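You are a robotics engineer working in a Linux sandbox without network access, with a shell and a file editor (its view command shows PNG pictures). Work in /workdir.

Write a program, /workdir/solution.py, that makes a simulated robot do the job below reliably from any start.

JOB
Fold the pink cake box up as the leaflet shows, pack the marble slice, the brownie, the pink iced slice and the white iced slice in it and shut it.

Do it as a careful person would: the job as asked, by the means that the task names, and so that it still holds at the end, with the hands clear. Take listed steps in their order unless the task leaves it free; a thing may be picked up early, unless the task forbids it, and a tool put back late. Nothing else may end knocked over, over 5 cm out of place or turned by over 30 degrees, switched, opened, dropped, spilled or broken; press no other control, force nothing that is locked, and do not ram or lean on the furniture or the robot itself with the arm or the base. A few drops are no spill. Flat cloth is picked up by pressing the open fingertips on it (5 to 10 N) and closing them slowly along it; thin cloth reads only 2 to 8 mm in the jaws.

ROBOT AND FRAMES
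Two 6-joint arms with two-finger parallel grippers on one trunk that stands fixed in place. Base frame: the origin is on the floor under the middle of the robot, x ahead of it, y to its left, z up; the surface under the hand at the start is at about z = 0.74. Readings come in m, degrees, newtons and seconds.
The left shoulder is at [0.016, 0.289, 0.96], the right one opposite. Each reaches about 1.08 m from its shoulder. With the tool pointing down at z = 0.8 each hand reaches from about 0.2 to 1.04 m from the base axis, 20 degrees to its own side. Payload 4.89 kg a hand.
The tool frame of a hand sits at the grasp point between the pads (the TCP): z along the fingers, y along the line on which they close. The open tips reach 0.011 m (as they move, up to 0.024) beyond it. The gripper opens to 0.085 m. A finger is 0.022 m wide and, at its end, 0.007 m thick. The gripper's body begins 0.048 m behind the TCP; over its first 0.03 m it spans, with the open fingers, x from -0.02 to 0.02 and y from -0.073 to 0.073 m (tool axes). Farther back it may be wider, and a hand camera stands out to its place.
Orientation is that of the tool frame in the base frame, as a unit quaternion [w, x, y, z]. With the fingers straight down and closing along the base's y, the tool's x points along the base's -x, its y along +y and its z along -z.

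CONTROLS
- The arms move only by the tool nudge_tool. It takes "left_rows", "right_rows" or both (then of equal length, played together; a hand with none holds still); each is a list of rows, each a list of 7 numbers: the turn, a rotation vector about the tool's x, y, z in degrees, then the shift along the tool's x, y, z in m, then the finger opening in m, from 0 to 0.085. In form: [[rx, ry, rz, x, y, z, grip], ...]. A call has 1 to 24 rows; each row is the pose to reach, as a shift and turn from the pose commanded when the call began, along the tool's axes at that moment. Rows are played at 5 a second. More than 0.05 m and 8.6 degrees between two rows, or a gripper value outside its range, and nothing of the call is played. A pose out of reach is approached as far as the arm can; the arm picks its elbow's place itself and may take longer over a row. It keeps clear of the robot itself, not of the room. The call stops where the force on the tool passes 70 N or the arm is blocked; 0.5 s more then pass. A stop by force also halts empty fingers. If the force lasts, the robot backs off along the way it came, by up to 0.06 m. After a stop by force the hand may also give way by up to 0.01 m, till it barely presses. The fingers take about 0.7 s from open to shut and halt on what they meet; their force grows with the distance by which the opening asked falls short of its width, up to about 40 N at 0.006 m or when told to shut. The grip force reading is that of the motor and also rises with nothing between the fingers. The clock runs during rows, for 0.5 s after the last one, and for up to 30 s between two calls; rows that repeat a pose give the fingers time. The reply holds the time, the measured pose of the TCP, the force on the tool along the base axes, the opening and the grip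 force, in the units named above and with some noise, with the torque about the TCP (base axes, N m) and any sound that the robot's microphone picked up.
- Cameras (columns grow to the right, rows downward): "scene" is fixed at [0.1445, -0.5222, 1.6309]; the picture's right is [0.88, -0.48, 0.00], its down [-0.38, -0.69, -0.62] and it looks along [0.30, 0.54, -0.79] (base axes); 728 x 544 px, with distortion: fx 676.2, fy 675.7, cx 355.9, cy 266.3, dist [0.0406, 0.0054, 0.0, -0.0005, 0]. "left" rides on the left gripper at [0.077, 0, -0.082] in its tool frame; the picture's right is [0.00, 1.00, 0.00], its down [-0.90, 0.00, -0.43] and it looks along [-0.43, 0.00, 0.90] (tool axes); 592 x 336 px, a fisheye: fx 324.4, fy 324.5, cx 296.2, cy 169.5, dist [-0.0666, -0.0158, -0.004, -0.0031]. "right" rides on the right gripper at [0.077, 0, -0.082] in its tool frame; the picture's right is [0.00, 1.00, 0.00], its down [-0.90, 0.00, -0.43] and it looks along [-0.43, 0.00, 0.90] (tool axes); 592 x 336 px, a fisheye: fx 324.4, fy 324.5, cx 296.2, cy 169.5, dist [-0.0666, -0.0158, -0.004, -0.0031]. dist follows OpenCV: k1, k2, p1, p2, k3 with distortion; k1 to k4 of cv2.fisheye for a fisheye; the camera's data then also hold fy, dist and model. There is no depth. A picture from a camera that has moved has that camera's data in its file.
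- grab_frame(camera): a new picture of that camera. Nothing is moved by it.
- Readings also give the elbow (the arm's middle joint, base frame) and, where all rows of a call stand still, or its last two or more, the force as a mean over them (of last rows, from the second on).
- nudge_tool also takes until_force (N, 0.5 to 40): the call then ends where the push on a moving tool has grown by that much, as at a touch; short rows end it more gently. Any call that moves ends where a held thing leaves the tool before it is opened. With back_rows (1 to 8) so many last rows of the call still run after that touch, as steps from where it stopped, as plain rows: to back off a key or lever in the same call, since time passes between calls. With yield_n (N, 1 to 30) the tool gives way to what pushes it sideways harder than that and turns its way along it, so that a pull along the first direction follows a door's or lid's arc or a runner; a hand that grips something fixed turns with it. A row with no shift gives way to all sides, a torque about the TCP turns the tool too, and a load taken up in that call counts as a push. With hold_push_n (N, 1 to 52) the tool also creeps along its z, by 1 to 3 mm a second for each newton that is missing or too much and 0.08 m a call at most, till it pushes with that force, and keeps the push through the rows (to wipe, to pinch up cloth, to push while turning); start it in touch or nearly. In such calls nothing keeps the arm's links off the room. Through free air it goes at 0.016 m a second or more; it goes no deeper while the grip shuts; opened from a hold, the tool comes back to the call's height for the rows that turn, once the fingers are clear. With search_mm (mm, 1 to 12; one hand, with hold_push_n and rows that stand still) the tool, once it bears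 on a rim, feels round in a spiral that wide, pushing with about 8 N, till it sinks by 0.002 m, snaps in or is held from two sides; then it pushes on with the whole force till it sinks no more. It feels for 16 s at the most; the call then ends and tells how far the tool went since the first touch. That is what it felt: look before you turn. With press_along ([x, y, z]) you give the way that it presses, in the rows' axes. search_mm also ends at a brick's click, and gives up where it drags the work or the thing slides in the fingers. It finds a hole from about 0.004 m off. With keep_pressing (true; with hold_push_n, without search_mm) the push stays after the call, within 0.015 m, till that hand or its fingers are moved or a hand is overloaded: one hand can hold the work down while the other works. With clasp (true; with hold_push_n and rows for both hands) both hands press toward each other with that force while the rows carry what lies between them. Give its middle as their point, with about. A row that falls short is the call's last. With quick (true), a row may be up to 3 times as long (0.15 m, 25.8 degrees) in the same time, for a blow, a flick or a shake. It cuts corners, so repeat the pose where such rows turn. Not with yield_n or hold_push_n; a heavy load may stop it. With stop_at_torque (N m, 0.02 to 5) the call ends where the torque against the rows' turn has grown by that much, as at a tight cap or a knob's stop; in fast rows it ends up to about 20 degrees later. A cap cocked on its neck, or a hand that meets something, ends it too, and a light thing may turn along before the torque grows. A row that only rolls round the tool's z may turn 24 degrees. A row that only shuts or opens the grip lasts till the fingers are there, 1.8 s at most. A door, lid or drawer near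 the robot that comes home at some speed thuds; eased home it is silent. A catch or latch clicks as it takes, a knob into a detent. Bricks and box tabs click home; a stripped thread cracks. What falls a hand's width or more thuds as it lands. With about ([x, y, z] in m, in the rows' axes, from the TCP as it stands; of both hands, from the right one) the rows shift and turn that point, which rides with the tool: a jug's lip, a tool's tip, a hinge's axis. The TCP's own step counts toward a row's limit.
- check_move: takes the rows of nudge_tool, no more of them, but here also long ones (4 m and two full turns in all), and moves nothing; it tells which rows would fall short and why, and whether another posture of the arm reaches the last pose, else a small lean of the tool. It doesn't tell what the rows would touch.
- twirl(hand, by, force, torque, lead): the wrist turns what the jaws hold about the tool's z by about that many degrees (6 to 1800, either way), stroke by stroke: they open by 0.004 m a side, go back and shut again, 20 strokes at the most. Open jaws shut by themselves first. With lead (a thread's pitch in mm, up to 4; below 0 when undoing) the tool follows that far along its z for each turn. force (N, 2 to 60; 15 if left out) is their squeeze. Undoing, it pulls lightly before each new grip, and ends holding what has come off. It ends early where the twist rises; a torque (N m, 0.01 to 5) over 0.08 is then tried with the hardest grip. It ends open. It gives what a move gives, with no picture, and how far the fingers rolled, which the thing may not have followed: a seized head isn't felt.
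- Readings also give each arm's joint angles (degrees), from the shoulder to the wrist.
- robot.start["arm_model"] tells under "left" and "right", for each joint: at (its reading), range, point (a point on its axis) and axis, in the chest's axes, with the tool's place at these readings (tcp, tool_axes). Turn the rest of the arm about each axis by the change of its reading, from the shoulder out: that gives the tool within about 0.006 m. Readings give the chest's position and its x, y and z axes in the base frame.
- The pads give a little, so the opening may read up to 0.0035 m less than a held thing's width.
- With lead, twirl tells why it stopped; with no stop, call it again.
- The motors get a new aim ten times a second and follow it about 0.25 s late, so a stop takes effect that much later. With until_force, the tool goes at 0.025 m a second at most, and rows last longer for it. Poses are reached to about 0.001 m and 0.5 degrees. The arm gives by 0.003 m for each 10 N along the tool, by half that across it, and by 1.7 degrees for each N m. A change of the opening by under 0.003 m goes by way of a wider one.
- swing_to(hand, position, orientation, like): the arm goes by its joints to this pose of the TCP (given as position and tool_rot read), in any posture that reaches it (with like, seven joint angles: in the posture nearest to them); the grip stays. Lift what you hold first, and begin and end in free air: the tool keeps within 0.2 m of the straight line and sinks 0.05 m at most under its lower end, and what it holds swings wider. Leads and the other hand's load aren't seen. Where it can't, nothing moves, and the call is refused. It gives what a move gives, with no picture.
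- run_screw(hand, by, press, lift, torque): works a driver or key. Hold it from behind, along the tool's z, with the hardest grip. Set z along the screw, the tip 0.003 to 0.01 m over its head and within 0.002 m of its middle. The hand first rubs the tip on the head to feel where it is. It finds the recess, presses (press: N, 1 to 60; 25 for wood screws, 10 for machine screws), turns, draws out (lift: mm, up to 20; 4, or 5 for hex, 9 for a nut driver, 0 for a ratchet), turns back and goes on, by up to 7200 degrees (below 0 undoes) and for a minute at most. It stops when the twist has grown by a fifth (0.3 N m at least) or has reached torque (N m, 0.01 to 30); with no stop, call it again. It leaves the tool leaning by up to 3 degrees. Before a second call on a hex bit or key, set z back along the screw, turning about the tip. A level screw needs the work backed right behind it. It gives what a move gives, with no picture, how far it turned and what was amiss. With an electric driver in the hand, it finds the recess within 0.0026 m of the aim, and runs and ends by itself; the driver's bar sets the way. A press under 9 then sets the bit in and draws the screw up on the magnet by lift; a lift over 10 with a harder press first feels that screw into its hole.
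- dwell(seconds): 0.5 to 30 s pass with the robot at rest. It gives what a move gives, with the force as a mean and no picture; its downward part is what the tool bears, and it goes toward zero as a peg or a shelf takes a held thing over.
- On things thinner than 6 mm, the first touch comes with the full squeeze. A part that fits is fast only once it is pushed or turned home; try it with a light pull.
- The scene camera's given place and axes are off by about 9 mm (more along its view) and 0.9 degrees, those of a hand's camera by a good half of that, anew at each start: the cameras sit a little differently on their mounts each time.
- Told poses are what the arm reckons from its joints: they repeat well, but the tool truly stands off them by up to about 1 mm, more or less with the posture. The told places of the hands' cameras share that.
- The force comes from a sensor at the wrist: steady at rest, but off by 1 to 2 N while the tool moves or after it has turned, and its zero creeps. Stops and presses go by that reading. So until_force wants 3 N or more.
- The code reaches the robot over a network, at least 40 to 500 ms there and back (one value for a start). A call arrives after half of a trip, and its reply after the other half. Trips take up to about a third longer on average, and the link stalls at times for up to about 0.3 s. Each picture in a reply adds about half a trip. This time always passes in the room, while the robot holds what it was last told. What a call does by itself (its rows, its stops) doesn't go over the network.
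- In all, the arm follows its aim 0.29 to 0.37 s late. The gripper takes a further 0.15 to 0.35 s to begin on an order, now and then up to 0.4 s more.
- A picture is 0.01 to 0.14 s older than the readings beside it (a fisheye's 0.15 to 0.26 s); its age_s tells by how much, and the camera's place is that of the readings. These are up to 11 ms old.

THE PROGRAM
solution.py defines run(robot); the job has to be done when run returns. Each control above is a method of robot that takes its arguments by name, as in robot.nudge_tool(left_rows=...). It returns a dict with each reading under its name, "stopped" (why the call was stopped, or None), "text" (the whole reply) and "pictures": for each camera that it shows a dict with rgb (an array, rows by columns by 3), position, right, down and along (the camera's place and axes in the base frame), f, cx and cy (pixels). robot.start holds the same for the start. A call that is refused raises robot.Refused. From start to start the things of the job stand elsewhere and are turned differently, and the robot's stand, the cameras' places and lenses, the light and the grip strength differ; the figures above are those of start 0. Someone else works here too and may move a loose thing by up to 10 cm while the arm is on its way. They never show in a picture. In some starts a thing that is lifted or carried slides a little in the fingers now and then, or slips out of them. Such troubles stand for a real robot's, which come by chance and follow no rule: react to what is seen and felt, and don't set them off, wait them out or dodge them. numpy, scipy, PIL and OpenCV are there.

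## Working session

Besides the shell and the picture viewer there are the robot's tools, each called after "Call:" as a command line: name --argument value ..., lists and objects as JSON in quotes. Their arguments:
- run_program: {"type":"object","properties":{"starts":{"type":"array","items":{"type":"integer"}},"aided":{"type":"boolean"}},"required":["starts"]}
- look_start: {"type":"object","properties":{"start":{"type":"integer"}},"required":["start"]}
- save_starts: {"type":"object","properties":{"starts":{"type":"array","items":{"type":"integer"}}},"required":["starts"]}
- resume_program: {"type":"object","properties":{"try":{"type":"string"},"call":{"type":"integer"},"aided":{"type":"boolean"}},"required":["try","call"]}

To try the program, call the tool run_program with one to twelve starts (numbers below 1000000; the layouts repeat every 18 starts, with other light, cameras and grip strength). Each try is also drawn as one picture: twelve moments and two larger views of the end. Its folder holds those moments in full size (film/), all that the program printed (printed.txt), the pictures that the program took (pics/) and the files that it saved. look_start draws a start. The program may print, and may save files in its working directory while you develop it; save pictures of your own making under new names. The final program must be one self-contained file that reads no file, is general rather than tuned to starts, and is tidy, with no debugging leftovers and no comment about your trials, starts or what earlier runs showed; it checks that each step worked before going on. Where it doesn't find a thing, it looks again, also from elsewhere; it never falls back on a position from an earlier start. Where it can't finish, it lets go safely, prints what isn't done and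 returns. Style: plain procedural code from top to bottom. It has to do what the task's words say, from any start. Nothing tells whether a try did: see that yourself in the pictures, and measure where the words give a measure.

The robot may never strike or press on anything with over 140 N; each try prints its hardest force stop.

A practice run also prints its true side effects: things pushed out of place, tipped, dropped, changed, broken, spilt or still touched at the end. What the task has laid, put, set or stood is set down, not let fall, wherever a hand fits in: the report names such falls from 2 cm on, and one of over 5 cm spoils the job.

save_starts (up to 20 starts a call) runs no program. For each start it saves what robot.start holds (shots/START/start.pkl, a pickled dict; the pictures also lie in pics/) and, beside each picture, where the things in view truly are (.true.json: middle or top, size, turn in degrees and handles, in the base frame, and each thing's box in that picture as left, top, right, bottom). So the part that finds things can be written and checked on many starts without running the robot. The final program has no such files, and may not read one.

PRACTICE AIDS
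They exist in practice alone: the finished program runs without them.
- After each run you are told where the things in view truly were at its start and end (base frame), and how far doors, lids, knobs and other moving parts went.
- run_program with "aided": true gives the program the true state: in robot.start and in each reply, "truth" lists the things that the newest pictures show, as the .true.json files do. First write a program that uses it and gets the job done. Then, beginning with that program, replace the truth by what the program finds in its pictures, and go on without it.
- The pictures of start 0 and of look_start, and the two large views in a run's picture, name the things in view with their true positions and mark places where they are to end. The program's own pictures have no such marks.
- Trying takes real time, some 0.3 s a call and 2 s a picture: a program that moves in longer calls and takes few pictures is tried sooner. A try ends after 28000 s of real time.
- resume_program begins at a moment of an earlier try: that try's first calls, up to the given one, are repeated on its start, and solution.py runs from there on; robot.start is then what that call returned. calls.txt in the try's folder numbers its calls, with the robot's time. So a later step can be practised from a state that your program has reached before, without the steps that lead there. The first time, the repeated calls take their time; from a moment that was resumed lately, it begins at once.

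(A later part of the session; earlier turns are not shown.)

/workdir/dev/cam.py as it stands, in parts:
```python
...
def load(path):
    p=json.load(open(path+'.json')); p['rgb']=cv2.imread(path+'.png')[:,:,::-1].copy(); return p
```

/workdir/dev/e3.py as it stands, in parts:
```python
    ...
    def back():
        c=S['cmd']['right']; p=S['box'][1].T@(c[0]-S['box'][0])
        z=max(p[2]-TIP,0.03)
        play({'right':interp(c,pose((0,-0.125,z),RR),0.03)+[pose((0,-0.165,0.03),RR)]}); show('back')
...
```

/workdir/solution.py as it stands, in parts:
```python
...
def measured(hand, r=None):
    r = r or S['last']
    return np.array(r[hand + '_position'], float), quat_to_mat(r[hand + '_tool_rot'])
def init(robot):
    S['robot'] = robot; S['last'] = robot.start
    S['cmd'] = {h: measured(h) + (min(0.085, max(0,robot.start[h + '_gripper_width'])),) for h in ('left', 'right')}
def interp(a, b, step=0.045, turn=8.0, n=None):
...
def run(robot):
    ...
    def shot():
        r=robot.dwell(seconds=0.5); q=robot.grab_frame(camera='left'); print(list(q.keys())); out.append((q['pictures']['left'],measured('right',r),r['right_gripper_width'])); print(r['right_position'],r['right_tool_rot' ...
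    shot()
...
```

View /workdir/w/g.png

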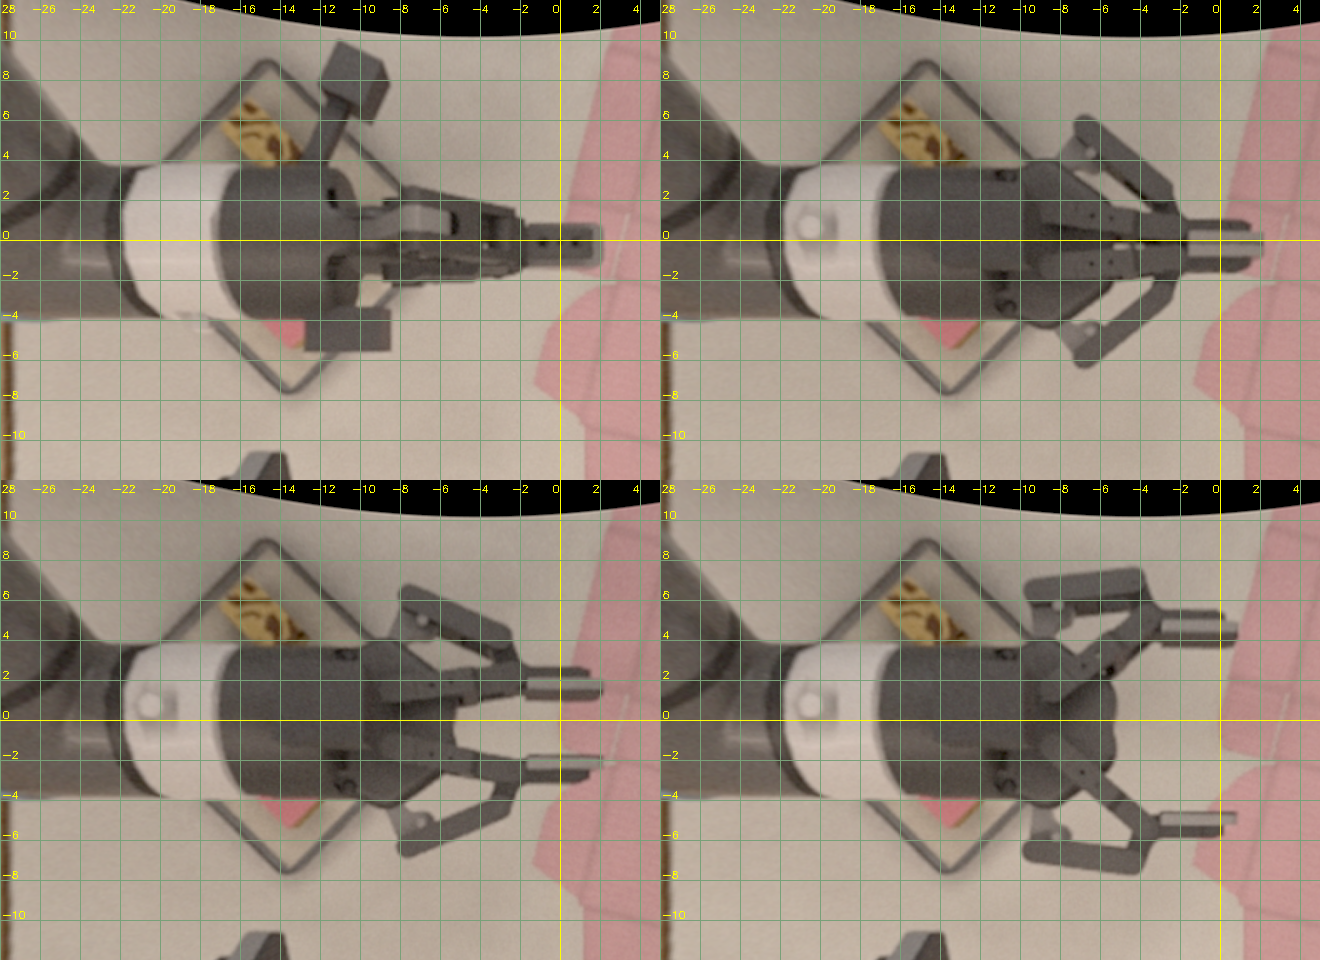

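```bash
cd /workdir/dev; cat > mock.py <<'EOF'
"""Offline stand-in for the robot: follows the rows by inverse kinematics and records clearances."""
import numpy as np, pickle, json
from scipy.spatial.transform import Rotation as Rot
CH=np.array([0,0,0.96])
def fk(m,q):
    R=np.eye(3);t=np.zeros(3);pts=[];axs=[]
    for i in range(7):
        p=np.array(m['point'][i]);a=np.array(m['axis'][i])
        pts.append(R@p+t+CH);axs.append(R@a)
        if i==2: continue
        Q=Rot.from_rotvec(a/np.linalg.norm(a)*np.radians(q[i]-m['at'][i])).as_matrix()
        t=R@(p-Q@p)+t;R=R@Q
    T=Rot.from_matrix(np.array(m['tool_axes']).T).as_matrix()
    return R@np.array(m['tcp'])+t+CH,R@T,np.array(pts),np.array(axs)
IDX=[0,1,3,4,5,6]
def ik(m,q,p,R):
    q=np.array(q,float);rg=np.array(m['range'])
    for it in range(30):
        P,Q,pts,axs=fk(m,q)
        e=np.r_[p-P,Rot.from_matrix(R@Q.T).as_rotvec()]
        if np.abs(e).max()<2e-4: break
        J=np.array([np.r_[np.cross(axs[i],P-pts[i]),axs[i]] for i in IDX]).T
        d=np.degrees(J.T@np.linalg.solve(J@J.T+1e-5*np.eye(6),e))
        q[IDX]+=d*min(1,15/np.abs(d).max());q=np.clip(q,rg[:,0],rg[:,1])
    return q,np.linalg.norm(e[:3]),np.degrees(np.linalg.norm(e[3:]))
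def capsules(m,q,g):
    P,R,pts,axs=fk(m,q);T=lambda x,y,z:P+R@[x,y,z];C={}
    tip=0.024-0.013*(g/0.085)**2.5
    for s in (1,-1):
        for x in (0.005,-0.005):
            C['finger%d%g'%(s,x)]=(T(x,s*(g/2+0.006),tip-0.008),T(x,s*(g/2+0.006),tip-0.04),0.0075)
            C['link%d%g'%(s,x)]=(T(1.5*x,s*(0.018+g/2),tip-0.052),T(1.5*x,s*(0.053+g/8),tip-0.094),0.012)
    C['body']=(T(0,0,-0.11),T(0,0,-0.27),0.041)
    C['palm']=(T(0,-0.015,-0.075),T(0,0.015,-0.075),0.026)
    C['cam']=(T(0.08,0,-0.10),T(0.045,0,-0.115),0.024)
    C['knob']=(T(-0.043,0,-0.095),T(-0.043,0,-0.118),0.018)
    w2=P-R[:,2]*0.242; d=(pts[5]-w2)/np.linalg.norm(pts[5]-w2)
    C['w2']=(w2,pts[5]+d*0.025,0.043)
    l=(pts[5]-pts[4])/np.linalg.norm(pts[5]-pts[4])
    C['w1']=(pts[5],pts[4]-l*0.02,0.043)
    C['fore']=(pts[3],pts[4],0.047)
    C['elbow']=(pts[3],pts[3]+l*0.15,0.062)
    C['upper']=(pts[1],pts[3]+l*0.131,0.057)
    C['shoulder']=(pts[0],pts[1]+l*0.02,0.062)
    C['base']=(pts[0]+[0,0,-0.16],pts[0]+[0,0,0.02],0.072)
    return C
def spheres(C):
    c=[];r=[];n=[]
    for k,(a,b,rad) in C.items():
        N=int(np.linalg.norm(b-a)/(rad*0.6))+2
        for t in np.linspace(0,1,N): c.append(a+(b-a)*t);r.append(rad);n.append(k)
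    return np.array(c),np.array(r),n
class Mock:
    class Refused(Exception): pass
    def __init__(s,start):
        d=pickle.load(open(f'/workdir/shots/{start}/start.pkl','rb'))
        th={}
        for c in ['scene','left','right']:
            for t in json.load(open(f'/workdir/shots/{start}/pics/000_{c}.true.json'))['things']: th[t['name']]=t
        d['truth']=list(th.values()); s.things=th
        s.start=d;s.m=d['arm_model'];s.q={h:np.array(s.m[h]['at']) for h in s.m};s.g={h:0.085 for h in s.m}
        s.cmd={h:fk(s.m[h],s.q[h])[:2] for h in s.m};s.t=0;s.tag='';s.log={};s.calls=0;s.obst=None
        for h in s.m: d.update(s.reply(None))
    def reply(s,stopped):
        r={'stopped':stopped,'text':'click','clock':s.t,'pictures':{},'truth':list(s.things.values())}
        for h in s.m:
            p,R=s.cmd[h];x,y,z,w=Rot.from_matrix(R).as_quat()
            r.update({h+'_position':list(p),h+'_tool_rot':[w,x,y,z],h+'_gripper_width':s.g[h],h+'_ft_force':[0,0,0],h+'_mean force':[0,0,0],h+'_grip_force':20,h+'_joint angles':list(s.q[h])})
        if stopped is None and s.calls==0: r.pop('pictures')
        return r
    def rec(s,k,v,info):
        L=s.log.setdefault(s.tag,{})
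        if k not in L or v<L[k][0]: L[k]=(v,info)
    def check(s):
        A=spheres(capsules(s.m['left'],s.q['left'],s.g['left']));B=spheres(capsules(s.m['right'],s.q['right'],s.g['right']))
        D=np.linalg.norm(A[0][:,None]-B[0][None],axis=2)-A[1][:,None]-B[1][None]
        i,j=np.unravel_index(D.argmin(),D.shape);s.rec('arms',D[i,j]*1000,A[2][i]+'/'+B[2][j])
        for h,X in (('left',A),('right',B)):
            far=np.array([n in('base','shoulder','upper') for n in X[2]]);near=np.array([n not in('base','shoulder','upper','elbow','fore') for n in X[2]])
            D=np.linalg.norm(X[0][far][:,None]-X[0][near][None],axis=2)-X[1][far][:,None]-X[1][near][None]
            s.rec('self',D.min()*1000,h)
            nf=np.array([not n.startswith(('finger','base')) for n in X[2]])
            z=(X[0][:,2]-X[1]-0.74)[nf];s.rec('table',z.min()*1000,h+np.array(X[2])[nf][z.argmin()])
            D=np.linalg.norm(np.maximum(X[0][near][:,[0,2]]-[0.16,0.80],0),axis=1)-X[1][near];s.rec('stand',D.min()*1000,h)
            rg=np.array(s.m[h]['range'])[IDX];q=s.q[h][IDX];mg=np.minimum(q-rg[:,0],rg[:,1]-q);s.rec('joint',mg.min(),h+str(IDX[mg.argmin()]+1))
            s.rec('sing',min(abs(q[4]),180-abs(q[4])),h)
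            if 'box leaflet' in s.things:
                t=s.things['box leaflet'];a=np.radians(t['yaw']+90);d=X[0]-[t['centre'][0],t['centre'][1],0.74]
                u=d[:,0]*np.cos(a)+d[:,1]*np.sin(a);v=-d[:,0]*np.sin(a)+d[:,1]*np.cos(a)
                e=np.array([0.193,0.265]);k=np.clip(((u+0.0965)*e[0]+d[:,2]*e[1])/(e@e),0,1)
                D=np.sqrt((u+0.0965-k*e[0])**2+(d[:,2]-k*e[1])**2+np.maximum(np.abs(v)-0.21,0)**2)-X[1];s.rec('leaflet',D.min()*1000,h+X[2][D.argmin()])
            if s.obst is not None:
                O=s.obst()
                if len(O):
                    D=(np.linalg.norm(X[0][nf][:,None]-O[None],axis=2)-X[1][nf][:,None]).min(1);s.rec('box',D.min()*1000,h+np.array(X[2])[nf][D.argmin()])
    def nudge_tool(s,left_rows=None,right_rows=None,until_force=None,quick=False,**k):
        s.calls+=1;rows={h:r for h,r in (('left',left_rows),('right',right_rows)) if r};n=len(list(rows.values())[0]);assert n<=24
        c0=dict(s.cmd);stop=None
        if until_force: n=max(1,int(n*0.65));stop='the force on the tool changed by as much as was asked'
        for i in range(n):
            for h,r in rows.items():
                p=c0[h][0]+c0[h][1]@r[i][3:6];R=c0[h][1]@Rot.from_rotvec(np.radians(r[i][:3])).as_matrix()
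                rv=np.degrees(Rot.from_matrix(s.cmd[h][1].T@R).as_rotvec());lim=3 if quick else 1
                assert np.linalg.norm(p-s.cmd[h][0])<=0.05*lim and np.linalg.norm(rv)<=(24 if np.hypot(*rv[:2])<1e-3 and np.linalg.norm(p-s.cmd[h][0])<1e-6 else 8.6*lim),(s.tag,i,h,p-s.cmd[h][0],rv)
                assert 0<=r[i][6]<=0.085
                s.cmd[h]=(p,R);s.g[h]=r[i][6];s.q[h],e,a=ik(s.m[h],s.q[h],p,R);s.rec('reach',-max(e*1000,a),h)
            s.check()
        s.t+=n*0.2+0.95;return s.reply(stop)
    def dwell(s,seconds): s.calls+=1;s.t+=seconds+0.9;return s.reply(None)
    def grab_frame(s,camera): s.t+=0.4;return {'pictures':{camera:None},'truth':list(s.things.values())}
    def report(s,lim={'arms':25,'self':25,'table':15,'stand':20,'joint':5,'sing':15,'leaflet':20,'reach':-1,'box':5}):
        out=[]
        for tag,L in s.log.items():
            bad=['%s %.0f (%s)'%(k,v,i) for k,(v,i) in L.items() if v<lim[k]]
            if bad: out.append('[%s: %s]'%(tag,', '.join(bad)))
        return ' '.join(out)
EOF
cat > motion.py <<'EOF'
import numpy as np
import cv2
from scipy.spatial.transform import Rotation

HANDS = ("left", "right")
SIDE = {"left": 1.0, "right": -1.0}
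OTHER = {"left": "right", "right": "left"}
UP = np.array([0.0, 0.0, 1.0])
TABLE = 0.74
CARD = 0.0015
HOLD_FORCE = 30.0
TIP_HALF_WIDTH = 0.011
TIP_THICKNESS = 0.0045

state = {}


class Trouble(Exception):
    """A step did not work."""


def sin(degrees):
    return np.sin(np.radians(degrees))


def cos(degrees):
    return np.cos(np.radians(degrees))


def turn(axis, degrees):
    axis = np.asarray(axis, float)
    return Rotation.from_rotvec(axis / np.linalg.norm(axis) * np.radians(degrees)).as_matrix()


def measured(hand):
    reply = state["reply"]
    w, x, y, z = reply[hand + "_tool_rot"]
    return np.array(reply[hand + "_position"], float), Rotation.from_quat([x, y, z, w]).as_matrix()


def begin(robot):
    state.clear()
    state.update(robot=robot, reply=robot.start, aim={}, pressing=set(), heard="", table={h: TABLE for h in HANDS})
    for hand in HANDS:
        state["aim"][hand] = measured(hand) + (float(np.clip(robot.start[hand + "_gripper_width"], 0, 0.085)),)


def between(a, b, step=0.045, angle=8.4):
    """Poses from a to b, each at most one row apart."""
    spin = Rotation.from_matrix(a[1].T @ b[1]).as_rotvec()
    count = max(1, int(np.ceil(max(np.linalg.norm(b[0] - a[0]) / step, np.degrees(np.linalg.norm(spin)) / angle) - 1e-6)))
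    return [(a[0] + (b[0] - a[0]) * k / count, a[1] @ Rotation.from_rotvec(spin * k / count).as_matrix(), b[2])
            for k in range(1, count + 1)]


def rows_from(start, poses):
    return [[float(x) for x in (*np.degrees(Rotation.from_matrix(start[1].T @ rot).as_rotvec()),
                                *(start[1].T @ (place - start[0])), grip)] for place, rot, grip in poses]


def move(step=0.045, until_force=None, **ways):
    """Takes one hand or both through their poses. Tells whether they got to the end."""
    paths = {}
    for hand, poses in ways.items():
        paths[hand] = []
        for a, b in zip([state["aim"][hand]] + poses, poses):
            paths[hand] += between(a, b, step)
        state["pressing"].discard(hand)
    count = max(len(path) for path in paths.values())
    options = {"until_force": until_force} if until_force else {}
    for first in range(0, count, 24):
        parts = {hand: (path + [path[-1]] * (count - len(path)))[first:first + 24] for hand, path in paths.items()}
        reply = state["robot"].nudge_tool(**{hand + "_rows": rows_from(state["aim"][hand], part)
                                             for hand, part in parts.items()}, **options)
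        state["reply"] = reply
        state["heard"] += reply["text"]
        for hand, part in parts.items():
            state["aim"][hand] = part[-1]
            if reply["stopped"]:
                start, last = measured(hand), part[-1]
                state["aim"][hand] = (start[0], last[1] if until_force else start[1], last[2])
        if reply["stopped"]:
            return False
    return True


def go(hand, *poses, **options):
    return move(**{hand: list(poses)}, **options)


def wait(seconds):
    state["reply"] = state["robot"].dwell(seconds=seconds)
    state["heard"] += state["reply"]["text"]


def shifted(pose, shift):
    return pose[0] + shift, pose[1], pose[2]


def tip_reach(grip):
    """How far the fingertips stand beyond the TCP at this opening."""
    return np.sqrt(0.05715 ** 2 - (grip / 2 - 0.0055) ** 2) - 0.0329


def box_axes():
    return turn(UP, state["box"][2])


def in_room(point, hand=None):
    """From the box's frame (u to the lid, v to the left, z up from the table) to the base frame."""
    return np.array([*state["box"][:2], state["table"][hand] if hand else TABLE]) + box_axes() @ np.asarray(point, float)


def in_box(point, hand=None):
    return box_axes().T @ (point - in_room((0, 0, 0), hand))


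def tool(hand, tip, yaw=None, lean=(0, 0), grip=0.0):
    """Pose with the fingertips' middle at tip (box frame). At yaw 0 the camera stands toward the box's front; without a
    yaw, toward the hand's own side. lean: degrees by which the wrist is off the vertical toward u and v."""
    rot = turn(UP, -90 * SIDE[hand] if yaw is None else yaw) @ np.diag([-1.0, 1.0, -1.0])
    if np.hypot(*lean) > 0:
        rot = turn((-lean[1], lean[0], 0), np.hypot(*lean)) @ rot
    rot = box_axes() @ rot
    return in_room(tip, hand) - rot[:, 2] * tip_reach(grip), rot, grip


def tip_of(hand):
    place, rot, grip = state["aim"][hand]
    return in_box(place + rot[:, 2] * tip_reach(grip), hand)


def raised(pose, height):
    """The pose straight above, with the fingertips at least so high over the table."""
    tip = pose[0][2] + pose[1][2, 2] * tip_reach(pose[2])
    return shifted(pose, UP * max(0.0, TABLE + height - tip))


def way_over(hand, pose, height=0.09):
    """Up, across and down to the pose."""
    return [raised(state["aim"][hand], height), raised(pose, height), pose]


def pressing_pose(hand, spot, yaw=None, lean=(0, 0), gap=0.0):
    """Pose in which the lowest corner of the shut fingertips is gap above the flat card."""
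    rot = tool(hand, (0, 0, 0), yaw, lean)[1]
    corner = TIP_HALF_WIDTH * abs(rot[2, 0]) + TIP_THICKNESS * abs(rot[2, 1])
    return tool(hand, (*spot, CARD + corner + gap), yaw, lean)


def press_down(hand, force=HOLD_FORCE):
    """Pins the card to the table with a hand that is just above it, and keeps it so."""
    rot = state["aim"][hand][1]
    reply = state["robot"].nudge_tool(**{hand + "_rows": [[0.0] * 7] * 6}, hold_push_n=force,
                                      press_along=[float(x) for x in rot.T @ -UP], keep_pressing=True)
    state["reply"] = reply
    state["pressing"].add(hand)
    give = rot @ (np.array([0.00015, 0.00015, 0.0003]) * (rot.T @ np.array(reply[hand + "_ft_force"])))
    state["aim"][hand] = (measured(hand)[0] - give, rot, 0.0)
EOF
cat > fold1.py <<'EOF'


# The blank, in the box's frame.
HALF_DEPTH, HALF_WIDTH, WALL = 0.0645, 0.096, 0.052
EAR_HINGE, EAR = 0.0625, 0.057
WALL_TOP, INNER_WALL = 0.0045, 0.0505
LID, LID_HALF_WIDTH, WING, FLAP = 0.1223, 0.0925, 0.0445, 0.044


def peel(hand, hinge, out, length, face, yaw=None):
    """Raises a flat panel by friction: the fingertip is pushed against its edge and follows the edge's arc."""
    hinge, out = np.array([*hinge, 0.0]), np.array([*out, 0.0])
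    beside = hinge + out * (length + face + 0.005)
    go(hand, *way_over(hand, tool(hand, beside + UP * 0.004, yaw)))
    if not go(hand, tool(hand, beside - UP * 0.003, yaw), step=0.001, until_force=3.5):
        state["table"][hand] += tip_of(hand)[2]
    show('table')
    go(hand, tool(hand, beside - out * 0.012, yaw), step=0.001, until_force=4)
    show('edge')
    hinge = hinge + out * ((tip_of(hand) - hinge) @ out - length - face)
    radius = length - 0.0035
    go(hand, *[tool(hand, hinge + out * (face + radius * cos(a)) + UP * radius * sin(a), yaw)
               for a in (0, 0, 3, 7, 12, 20, 28, 36, 45)])
    show('peeled')
    clear = hinge + out * (length + face + 0.012)
    go(hand, tool(hand, clear + UP * 0.032, yaw), tool(hand, clear + UP * 0.004, yaw))
    return hinge[:2]


def crease(hand, hinge, out, length, angle, seconds, yaw=None, start=20):
    """Pushes a raised panel over to angle with the fingers' narrow side, holds it there and lets it back."""
    hinge, out = np.array([*hinge, 0.0]), np.array([*out, 0.0])

    def at(a):
        if a <= 90:
            reach, height = length * cos(a), max(0.004, length * sin(a) - 0.012 + 0.005 * a / 90)
        else:
            reach, height = (length - 0.007) * cos(a), (length - 0.007) * sin(a) + 0.002 * sin(a - 90)
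        return tool(hand, hinge + out * (reach + TIP_HALF_WIDTH) + UP * height, yaw)

    go(hand, *[at(a) for a in np.linspace(start - 5, angle, int((angle - start) / 11) + 2)])
    show('creased')
    wait(seconds)
    go(hand, *[at(a) for a in np.linspace(angle, 70, 5)[1:]], raised(at(60), 0.075))


def fold_side(hand):
    s = SIDE[hand]
    hinge = peel(hand, (0.0, s * HALF_WIDTH), (0, s), WALL, TIP_HALF_WIDTH)
    crease(hand, hinge, (0, s), WALL, 142, 6)


def fold_ear(hand, end, side_angle=82, angle=150, seconds=2):
    """Swings an ear in, past its place, and lets it back. end: 1 at the back, -1 at the front."""
    s = SIDE[hand]
    height = 0.02
    hinge = np.array([end * EAR_HINGE, s * (HALF_WIDTH + height / np.tan(np.radians(side_angle))), height])

    def at(a):
        along = np.array([end * cos(a), -s * sin(a), 0])
        outer = np.array([end * sin(a), s * cos(a), 0])
        return tool(hand, hinge + along * 0.038 + outer * (0.013 * abs(outer[0]) + 0.011 * abs(outer[1])))

    go(hand, *way_over(hand, at(-22), 0.075), *[at(a) for a in np.linspace(0, angle, 11)])
    show('ear')
    wait(seconds)
    go(hand, *[at(a) for a in np.linspace(angle, 65, 5)[1:]], raised(at(65), 0.075))


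def hold(hand, spot, lean, yaw=None):
    pose = pressing_pose(hand, spot, yaw, lean, 0.001)
    go(hand, *way_over(hand, shifted(pose, UP * 0.012)), pose)
    press_down(hand)


def rest_pose(hand):
    return tool(hand, (0.0, SIDE[hand] * 0.17, 0.11))


def swap_hold(hand, spot, lean, yaw=None):
    """The other hand lets go and stands aside while this one takes over the hold."""
    other = OTHER[hand]
    pose = pressing_pose(hand, spot, yaw, lean, 0.001)
    away = way_over(other, rest_pose(other))
    move(**{other: away, hand: [raised(state["aim"][hand], 0.09)] * 4 + way_over(hand, shifted(pose, UP * 0.012))[1:] + [pose]})
    press_down(hand)


FINGER_OUTLINE = np.array([(0, 0), (0.006, 0), (0.013, 0.007), (0.013, 0.04)])


def roll_front(hand, v=0.0):
    hinge = peel(hand, (-HALF_DEPTH - WALL - WALL_TOP / 2, v), (-1, 0), INNER_WALL + WALL_TOP / 2, TIP_THICKNESS)
    grip = 0.05

    def inner_finger(corner, opening=grip):
        return tool(hand, (corner[0] - opening / 2, v, corner[1]), grip=opening)

    def way(angle):
        return np.array([-cos(angle), sin(angle)])

    def fold_at(wall, bend):
        return np.array([-HALF_DEPTH, CARD / 2]) + way(wall) * WALL + way(wall + bend / 2) * WALL_TOP

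    def on_edge(wall, bend):
        edge = fold_at(wall, bend) + way(wall + bend) * INNER_WALL
        return inner_finger((edge[0] - 0.013, max(0.003, edge[1] - 0.016)))

    def on_face(wall, bend, distance):
        normal = way(wall + bend + 90)
        middle = np.array([0.004, 0.0])
        reach = ((FINGER_OUTLINE - middle) @ normal).max() + CARD / 2
        return inner_finger(fold_at(wall, bend) + way(wall + bend) * distance - normal * reach - middle)

    go(hand, inner_finger((hinge[0] - 0.075, 0.004)), inner_finger((hinge[0] - 0.075, 0.004)))
    show('opened')
    go(hand, *[on_edge(*a) for a in ((0, 20), (7, 24), (15, 28), (22, 33), (30, 38), (37, 42), (44, 46))])
    show('curl')
    go(hand, *[on_face(*a) for a in ((48, 45, 0.028), (55, 45, 0.022), (65, 48, 0.022), (75, 52, 0.022), (84, 57, 0.022), (90, 62, 0.023))])
    show('up')
    go(hand, *[on_face(*a) for a in ((90, 75, 0.024), (90, 90, 0.025))])
    show('over')
    go(hand, *[on_face(*a) for a in ((90, 105, 0.026), (90, 120, 0.028))])
    show('down')
    wall = -HALF_DEPTH - CARD / 2

    def clamp(opening, height):
        return tool(hand, (wall + opening / 2, v, height), grip=opening)

    go(hand, *[clamp(0.03, 0.036)] * 4)
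    show('backed')
    go(hand, clamp(0.03, 0.028), clamp(0.03, 0.02))
    show('low')
    go(hand, clamp(0.02, 0.016), clamp(0.02, 0.016), clamp(0.012, 0.013), clamp(0.012, 0.013))
    show('near')
    shut = clamp(0.006, 0.012)
    go(hand, *[(shut[0], shut[1], 0.0)] * 4)
    show('shut')
    go(hand, *[(shut[0], shut[1], 0.03)] * 4)
    show('open')
    go(hand, raised(state['aim'][hand], 0.1))
EOF
cat > dbg.py <<'EOF'


import time, pickle
TR = {}
def note(r):
    for t in r.get('truth') or []:
        TR[t['name']] = t
def short(n): return n.replace('pink cake box ', '')
def tag(t):
    state['robot'].tag = t
    if not hasattr(state['robot'], 'log'): print('==', t, 'call', CALLS[0])
CALLS=[0]
def count_calls(robot):
    class Wrap:
        def __getattr__(s, k):
            f = getattr(robot, k)
            if k in ('nudge_tool', 'dwell', 'grab_frame'):
                def g(**a):
                    CALLS[0] += 1
                    return f(**a)
                return g
            return f
    return robot if hasattr(robot, 'log') else Wrap()
def show(name, pic=None):
    if hasattr(state['robot'], 'log'): return
    r = state['reply']
    tr = (state['robot'].grab_frame(camera=pic) if pic else r).get('truth') or []
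    note({'truth': tr})
    s = '%d %s t=%.0f%s' % (CALLS[0], name, r['clock'], ' STOP' if r['stopped'] else '')
    for h in HANDS:
        p, R = measured(h); g = r[h + '_gripper_width']
        f = box_axes().T @ np.array(r[h + '_ft_force'])
        s += ' %s%s F%s g%.0f' % (h[0].upper(), np.round(in_box(p + R[:, 2] * tip_reach(g)) * 1000, 1).tolist(), np.round(f).astype(int).tolist(), g * 1000)
    s = s.replace(', ', ',')
    extra = [l for l in state['heard'].replace('clock:', '\nclock:').split('\n') if l and not l.startswith(('clock', 'left', 'right', 'chest', 'truth')) and 'as was asked' not in l]
    state['heard'] = ''
    ab = lambda n: ''.join(w[0] for w in short(n).split()) if short(n) != 'lid' else 'lid'
    s += ' | ' + ' '.join('%s=%.0f' % (ab(t['name']), t['now']) for t in sorted(tr, key=lambda t: t['name']) if 'now' in t and abs(t['now']) > 0.8)
    s += ' | ' + ' '.join('box%s %.0f tilt%.0f' % (np.round(in_box(np.array(t['centre'])) * 1000).astype(int).tolist(), t['yaw'] + 90 - state['box'][2], t['tilt']) for t in tr if t['name'] == 'pink cake box')
    print(s, extra or '')
def true_box(r=None):
    r = r or state['reply']; note(r)
    th = {short(t['name']): t for t in r.get('truth') or []}
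    t = TR['pink cake box']
    M = {'pink cake box': (0, 0), 'left side': (0, .096), 'right side': (0, -.096), 'front wall': (-.0645, 0), 'back wall': (.0645, 0)}
    if abs(th.get('back wall', {'now': 9})['now']) < 1:
        M['lid'] = (0.1167, 0)
        if abs(th.get('lid', {'now': 9})['now']) < 1: M.update({'lid flap': (0.239, 0), 'left lid wing': (.178, .0925), 'right lid wing': (.178, -.0925)})
    A = np.array([M[n] for n in M if n in th]); B = np.array([th[n].get('pivot', th[n]['centre'])[:2] for n in M if n in th])
    if len(A) < 3:
        state['box'] = np.array([*t['centre'][:2], t['yaw'] + 90]); return
    a, b = A - A.mean(0), B - B.mean(0)
    yaw = np.degrees(np.arctan2((a[:, 0] * b[:, 1] - a[:, 1] * b[:, 0]).sum(), (a * b).sum()))
    yaw = np.clip(yaw, t['yaw'] + 89.5, t['yaw'] + 90.5)
    state['box'] = np.array([*(B.mean(0) - turn(UP, yaw)[:2, :2] @ A.mean(0)), yaw])
EOF
cat > m1.py <<'EOF'
def run(robot):
    begin(count_calls(robot)); true_box()
    tag('right side'); swap_hold('left',(0.035,0.01),(24,18)); show('hold'); fold_side('right'); show('side')
    tag('left side'); true_box(); swap_hold('right',(0.035,-0.01),(24,-18)); show('hold'); fold_side('left'); show('side','left')
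    tag('left ears'); true_box(); hold('right',(0.19,-0.04),(15,-20)); fold_ear('left',1); show('e','left'); fold_ear('left',-1); show('e','left')
    tag('right ears'); true_box(); swap_hold('left',(0.19,0.04),(15,20)); fold_ear('right',1); show('e','right'); fold_ear('right',-1); show('e','right')
    tag('front'); true_box(); hold('left',(0.04,0.0),(28,8)); go('right',tool('right',(-0.1,0,0.12))); show('look','right'); roll_front('right'); show('end','right')
EOF
cat > mk.sh <<'EOF'
#!/bin/sh
cd /workdir/dev; cat "$@" > ../solution.py
EOF
chmod +x mk.sh; ./mk.sh motion.py fold1.py dbg.py m1.py
cat > mockrun.py <<'EOF'
import sys, runpy, mock
for s in map(int,sys.argv[1:]) if len(sys.argv)>1 else range(18):
    G=runpy.run_path('/workdir/solution.py'); r=mock.Mock(s); G['run'](r); print(s,'t=%.0f calls=%d'%(r.t,r.calls),r.report(),flush=True)
EOF
time python3 mockrun.py
```

```text
0 t=141 calls=55 [front: arms 7 (link-1-0.005/link-1-0.005), stand -12 (right)]
1 t=141 calls=55 [left ears: self 22 (left)] [front: arms 7 (link-1-0.005/link-1-0.005), stand -12 (right)]
2 t=141 calls=55 [front: arms 7 (link-1-0.005/link-1-0.005)]
3 t=140 calls=55 [left ears: reach -296 (right), table -166 (rightbody), joint 0 (right4)] [right ears: reach -556 (right), self -74 (right), table -166 (rightbody), joint 0 (right2)] [front: reach -551 (right), self -74 (right), joint 0 (right4)]
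4 t=140 calls=55 [left side: self -13 (left), joint 0 (left4)] [left ears: reach -15 (left), self -16 (left), joint 0 (left4)] [front: arms 7 (link-1-0.005/link-1-0.005), stand -12 (right)]
5 t=141 calls=55 [left side: self 19 (left)] [left ears: reach -19 (left), self -15 (left), joint 0 (left4)] [front: arms 7 (link-1-0.005/link-1-0.005), stand -12 (right)]
6 t=141 calls=55 [left ears: self -8 (left), joint 1 (left4)] [right ears: arms 15 (upper/body)] [front: arms -31 (upper/w2), stand -12 (right)]
7 t=141 calls=55 [front: arms 7 (link-1-0.005/link-1-0.005)]
8 t=141 calls=55 [front: arms 7 (link-1-0.005/link-1-0.005), stand -12 (right)]
9 t=140 calls=55 [front: arms 7 (link-1-0.005/link-1-0.005), stand 13 (right)]
10 t=140 calls=55 [front: arms 7 (link-1-0.005/link-1-0.005)]
11 t=141 calls=55 [left ears: self 24 (left)] [front: arms 7 (link-1-0.005/link-1-0.005), stand -12 (right)]
12 t=141 calls=55 [front: arms 4 (upper/w2), stand 6 (right)]
13 t=141 calls=55 [front: arms 7 (link-1-0.005/link-1-0.005), stand 15 (right)]
14 t=140 calls=55 [front: arms 7 (link-1-0.005/link-1-0.005), stand 10 (right)]
15 t=141 calls=55 [left ears: self 17 (left)] [front: arms 7 (link-1-0.005/link-1-0.005), stand -12 (right)]
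16 t=140 calls=55 [left side: self -14 (left), joint 0 (left4)] [left ears: self 10 (left), joint 4 (left4)] [front: arms 7 (link-1-0.005/link-1-0.005), stand -12 (right)]
17 t=141 calls=55 [front: arms 7 (link-1-0.005/link-1-0.005), stand 16 (right)]
real	0m33.802s
user	0m33.394s
sys	0m0.400s
```

```bash
cd /workdir/dev; sed -i "s/hold('left',(0.04,0.0),(28,8))/hold('left',(0.045,0.012),(32,8))/; s/roll_front('right')/roll_front('right',-0.015)/" m1.py; ./mk.sh motion.py fold1.py dbg.py m1.py; python3 mockrun.py 0
```

```text
0 t=141 calls=55 [front: arms 23 (upper/body), stand -12 (right)]
```

Call:
run_program --starts '[0]' --aided true

```text
start 0: the program ran to its end; ended at 148 s after 55 calls; force stops 0; side effects: slice box is still touched; picture: runs/010_start0/film.png
truly, at the start (base frame, m): pink cake box middle [0.409, 0.124, 0.741], turned -104.0 degrees; marble slice middle [0.393, -0.274, 0.755], turned -45.0 degrees; pink cake box inside top [0.41, 0.124, 0.742], turned -104.0 degrees; brownie middle [0.453, -0.333, 0.755], turned -45.0 degrees; pink iced slice middle [0.523, -0.262, 0.755], turned -45.0 degrees; white iced slice middle [0.463, -0.203, 0.755], turned -45.0 degrees; pink cake box lid middle [0.581, 0.08, 0.741], turned to -0.0 degrees (shut 90.0, open 0.0); cake finger tray middle [0.458, -0.268, 0.745], turned -45.0 degrees; pink cake box lid flap middle [0.662, 0.059, 0.741], turned to -0.0 degrees (shut 90.0, open 0.0); pink cake box left lid wing middle [0.612, 0.188, 0.741], turned to 0.0 degrees (shut 90.0, open 0.0); pink cake box back wall middle [0.497, 0.102, 0.741], turned to -0.0 degrees (shut 90.0, open 0.0); pink cake box right lid wing middle [0.556, -0.029, 0.741], turned to 0.0 degrees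 (shut 90.0, open 0.0); pink cake box left back ear middle [0.527, 0.22, 0.741], turned to 0.0 degrees (shut 90.0, open 0.0); pink cake box right back ear middle [0.466, -0.016, 0.741], turned to 0.0 degrees (shut 90.0, open 0.0); pink cake box left side middle [0.44, 0.243, 0.741], turned to -0.0 degrees (shut 90.0, open 0.0); box leaflet middle [0.9, 0.09, 0.873], turned -88.0 degrees
truly, at the end (base frame, m): pink cake box middle [0.412, 0.124, 0.741], turned -105.0 degrees; marble slice middle [0.393, -0.274, 0.755], turned -45.0 degrees; pink cake box inside top [0.413, 0.124, 0.742], turned -105.0 degrees; brownie middle [0.453, -0.333, 0.755], turned -45.0 degrees; pink iced slice middle [0.523, -0.262, 0.755], turned -45.0 degrees; white iced slice middle [0.463, -0.203, 0.755], turned -45.0 degrees; pink cake box back wall middle [0.5, 0.102, 0.741], turned to 0.2 degrees (shut 90.0, open 0.0); pink cake box inner wall middle [0.354, 0.139, 0.798], turned to 9.1 degrees (shut 90.0, open 0.0); pink cake box wall top middle [0.329, 0.146, 0.789], turned to 89.1 degrees (shut 90.0, open 0.0); pink cake box front wall middle [0.338, 0.144, 0.764], turned to 63.0 degrees (shut 90.0, open 0.0); pink cake box left back ear middle [0.53, 0.22, 0.741], turned to 0.3 degrees (shut 90.0, open 0.0); pink cake box lid middle [0.584, 0.08, 0.741], turned to -0.2 degrees (shut 90.0, open 0.0); pink cake box left side middle [0.443, 0.243, 0.741], turned to 0.2 degrees (shut 90.0, open 0.0); pink cake box right back ear middle [0.469, -0.016, 0.741], turned to 0.2 degrees (shut 90.0, open 0.0); pink cake box right side middle [0.381, 0.006, 0.741], turned to 0.2 degrees (shut 90.0, open 0.0); pink cake box left lid wing middle [0.616, 0.187, 0.741], turned to 0.4 degrees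 (shut 90.0, open 0.0)
truly, parts that move: pink cake box lid turns from 90 (shut) to 0 (open) degrees: -0 at the start, -0.2 to 0.1 on the way, -0.2 at the end; pink cake box lid flap turns from 90 (shut) to 0 (open) degrees: -0 at the start, -0 to 0.2 on the way, 0.2 at the end; pink cake box left lid wing turns from 90 (shut) to 0 (open) degrees: 0 at the start, 0 to 0.4 on the way, 0.4 at the end; pink cake box back wall turns from 90 (shut) to 0 (open) degrees: -0 at the start, -0.1 to 0.2 on the way, 0.2 at the end; pink cake box right lid wing turns from 90 (shut) to 0 (open) degrees: 0 at the start, 0 to 0.5 on the way, 0.5 at the end; pink cake box left back ear turns from 90 (shut) to 0 (open) degrees: 0 at the start, 0 to 0.3 on the way, 0.3 at the end; pink cake box right back ear turns from 90 (shut) to 0 (open) degrees: 0 at the start, 0 to 0.2 on the way, 0.2 at the end; pink cake box left side turns from 90 (shut) to 0 (open) degrees: -0 at the start, -0 to 0.2 on the way, 0.2 at the end
```

```bash
cd /workdir; head -c 4500 $(ls -d runs/* | tail -1)/printed.txt
```

```text
(no output)
```

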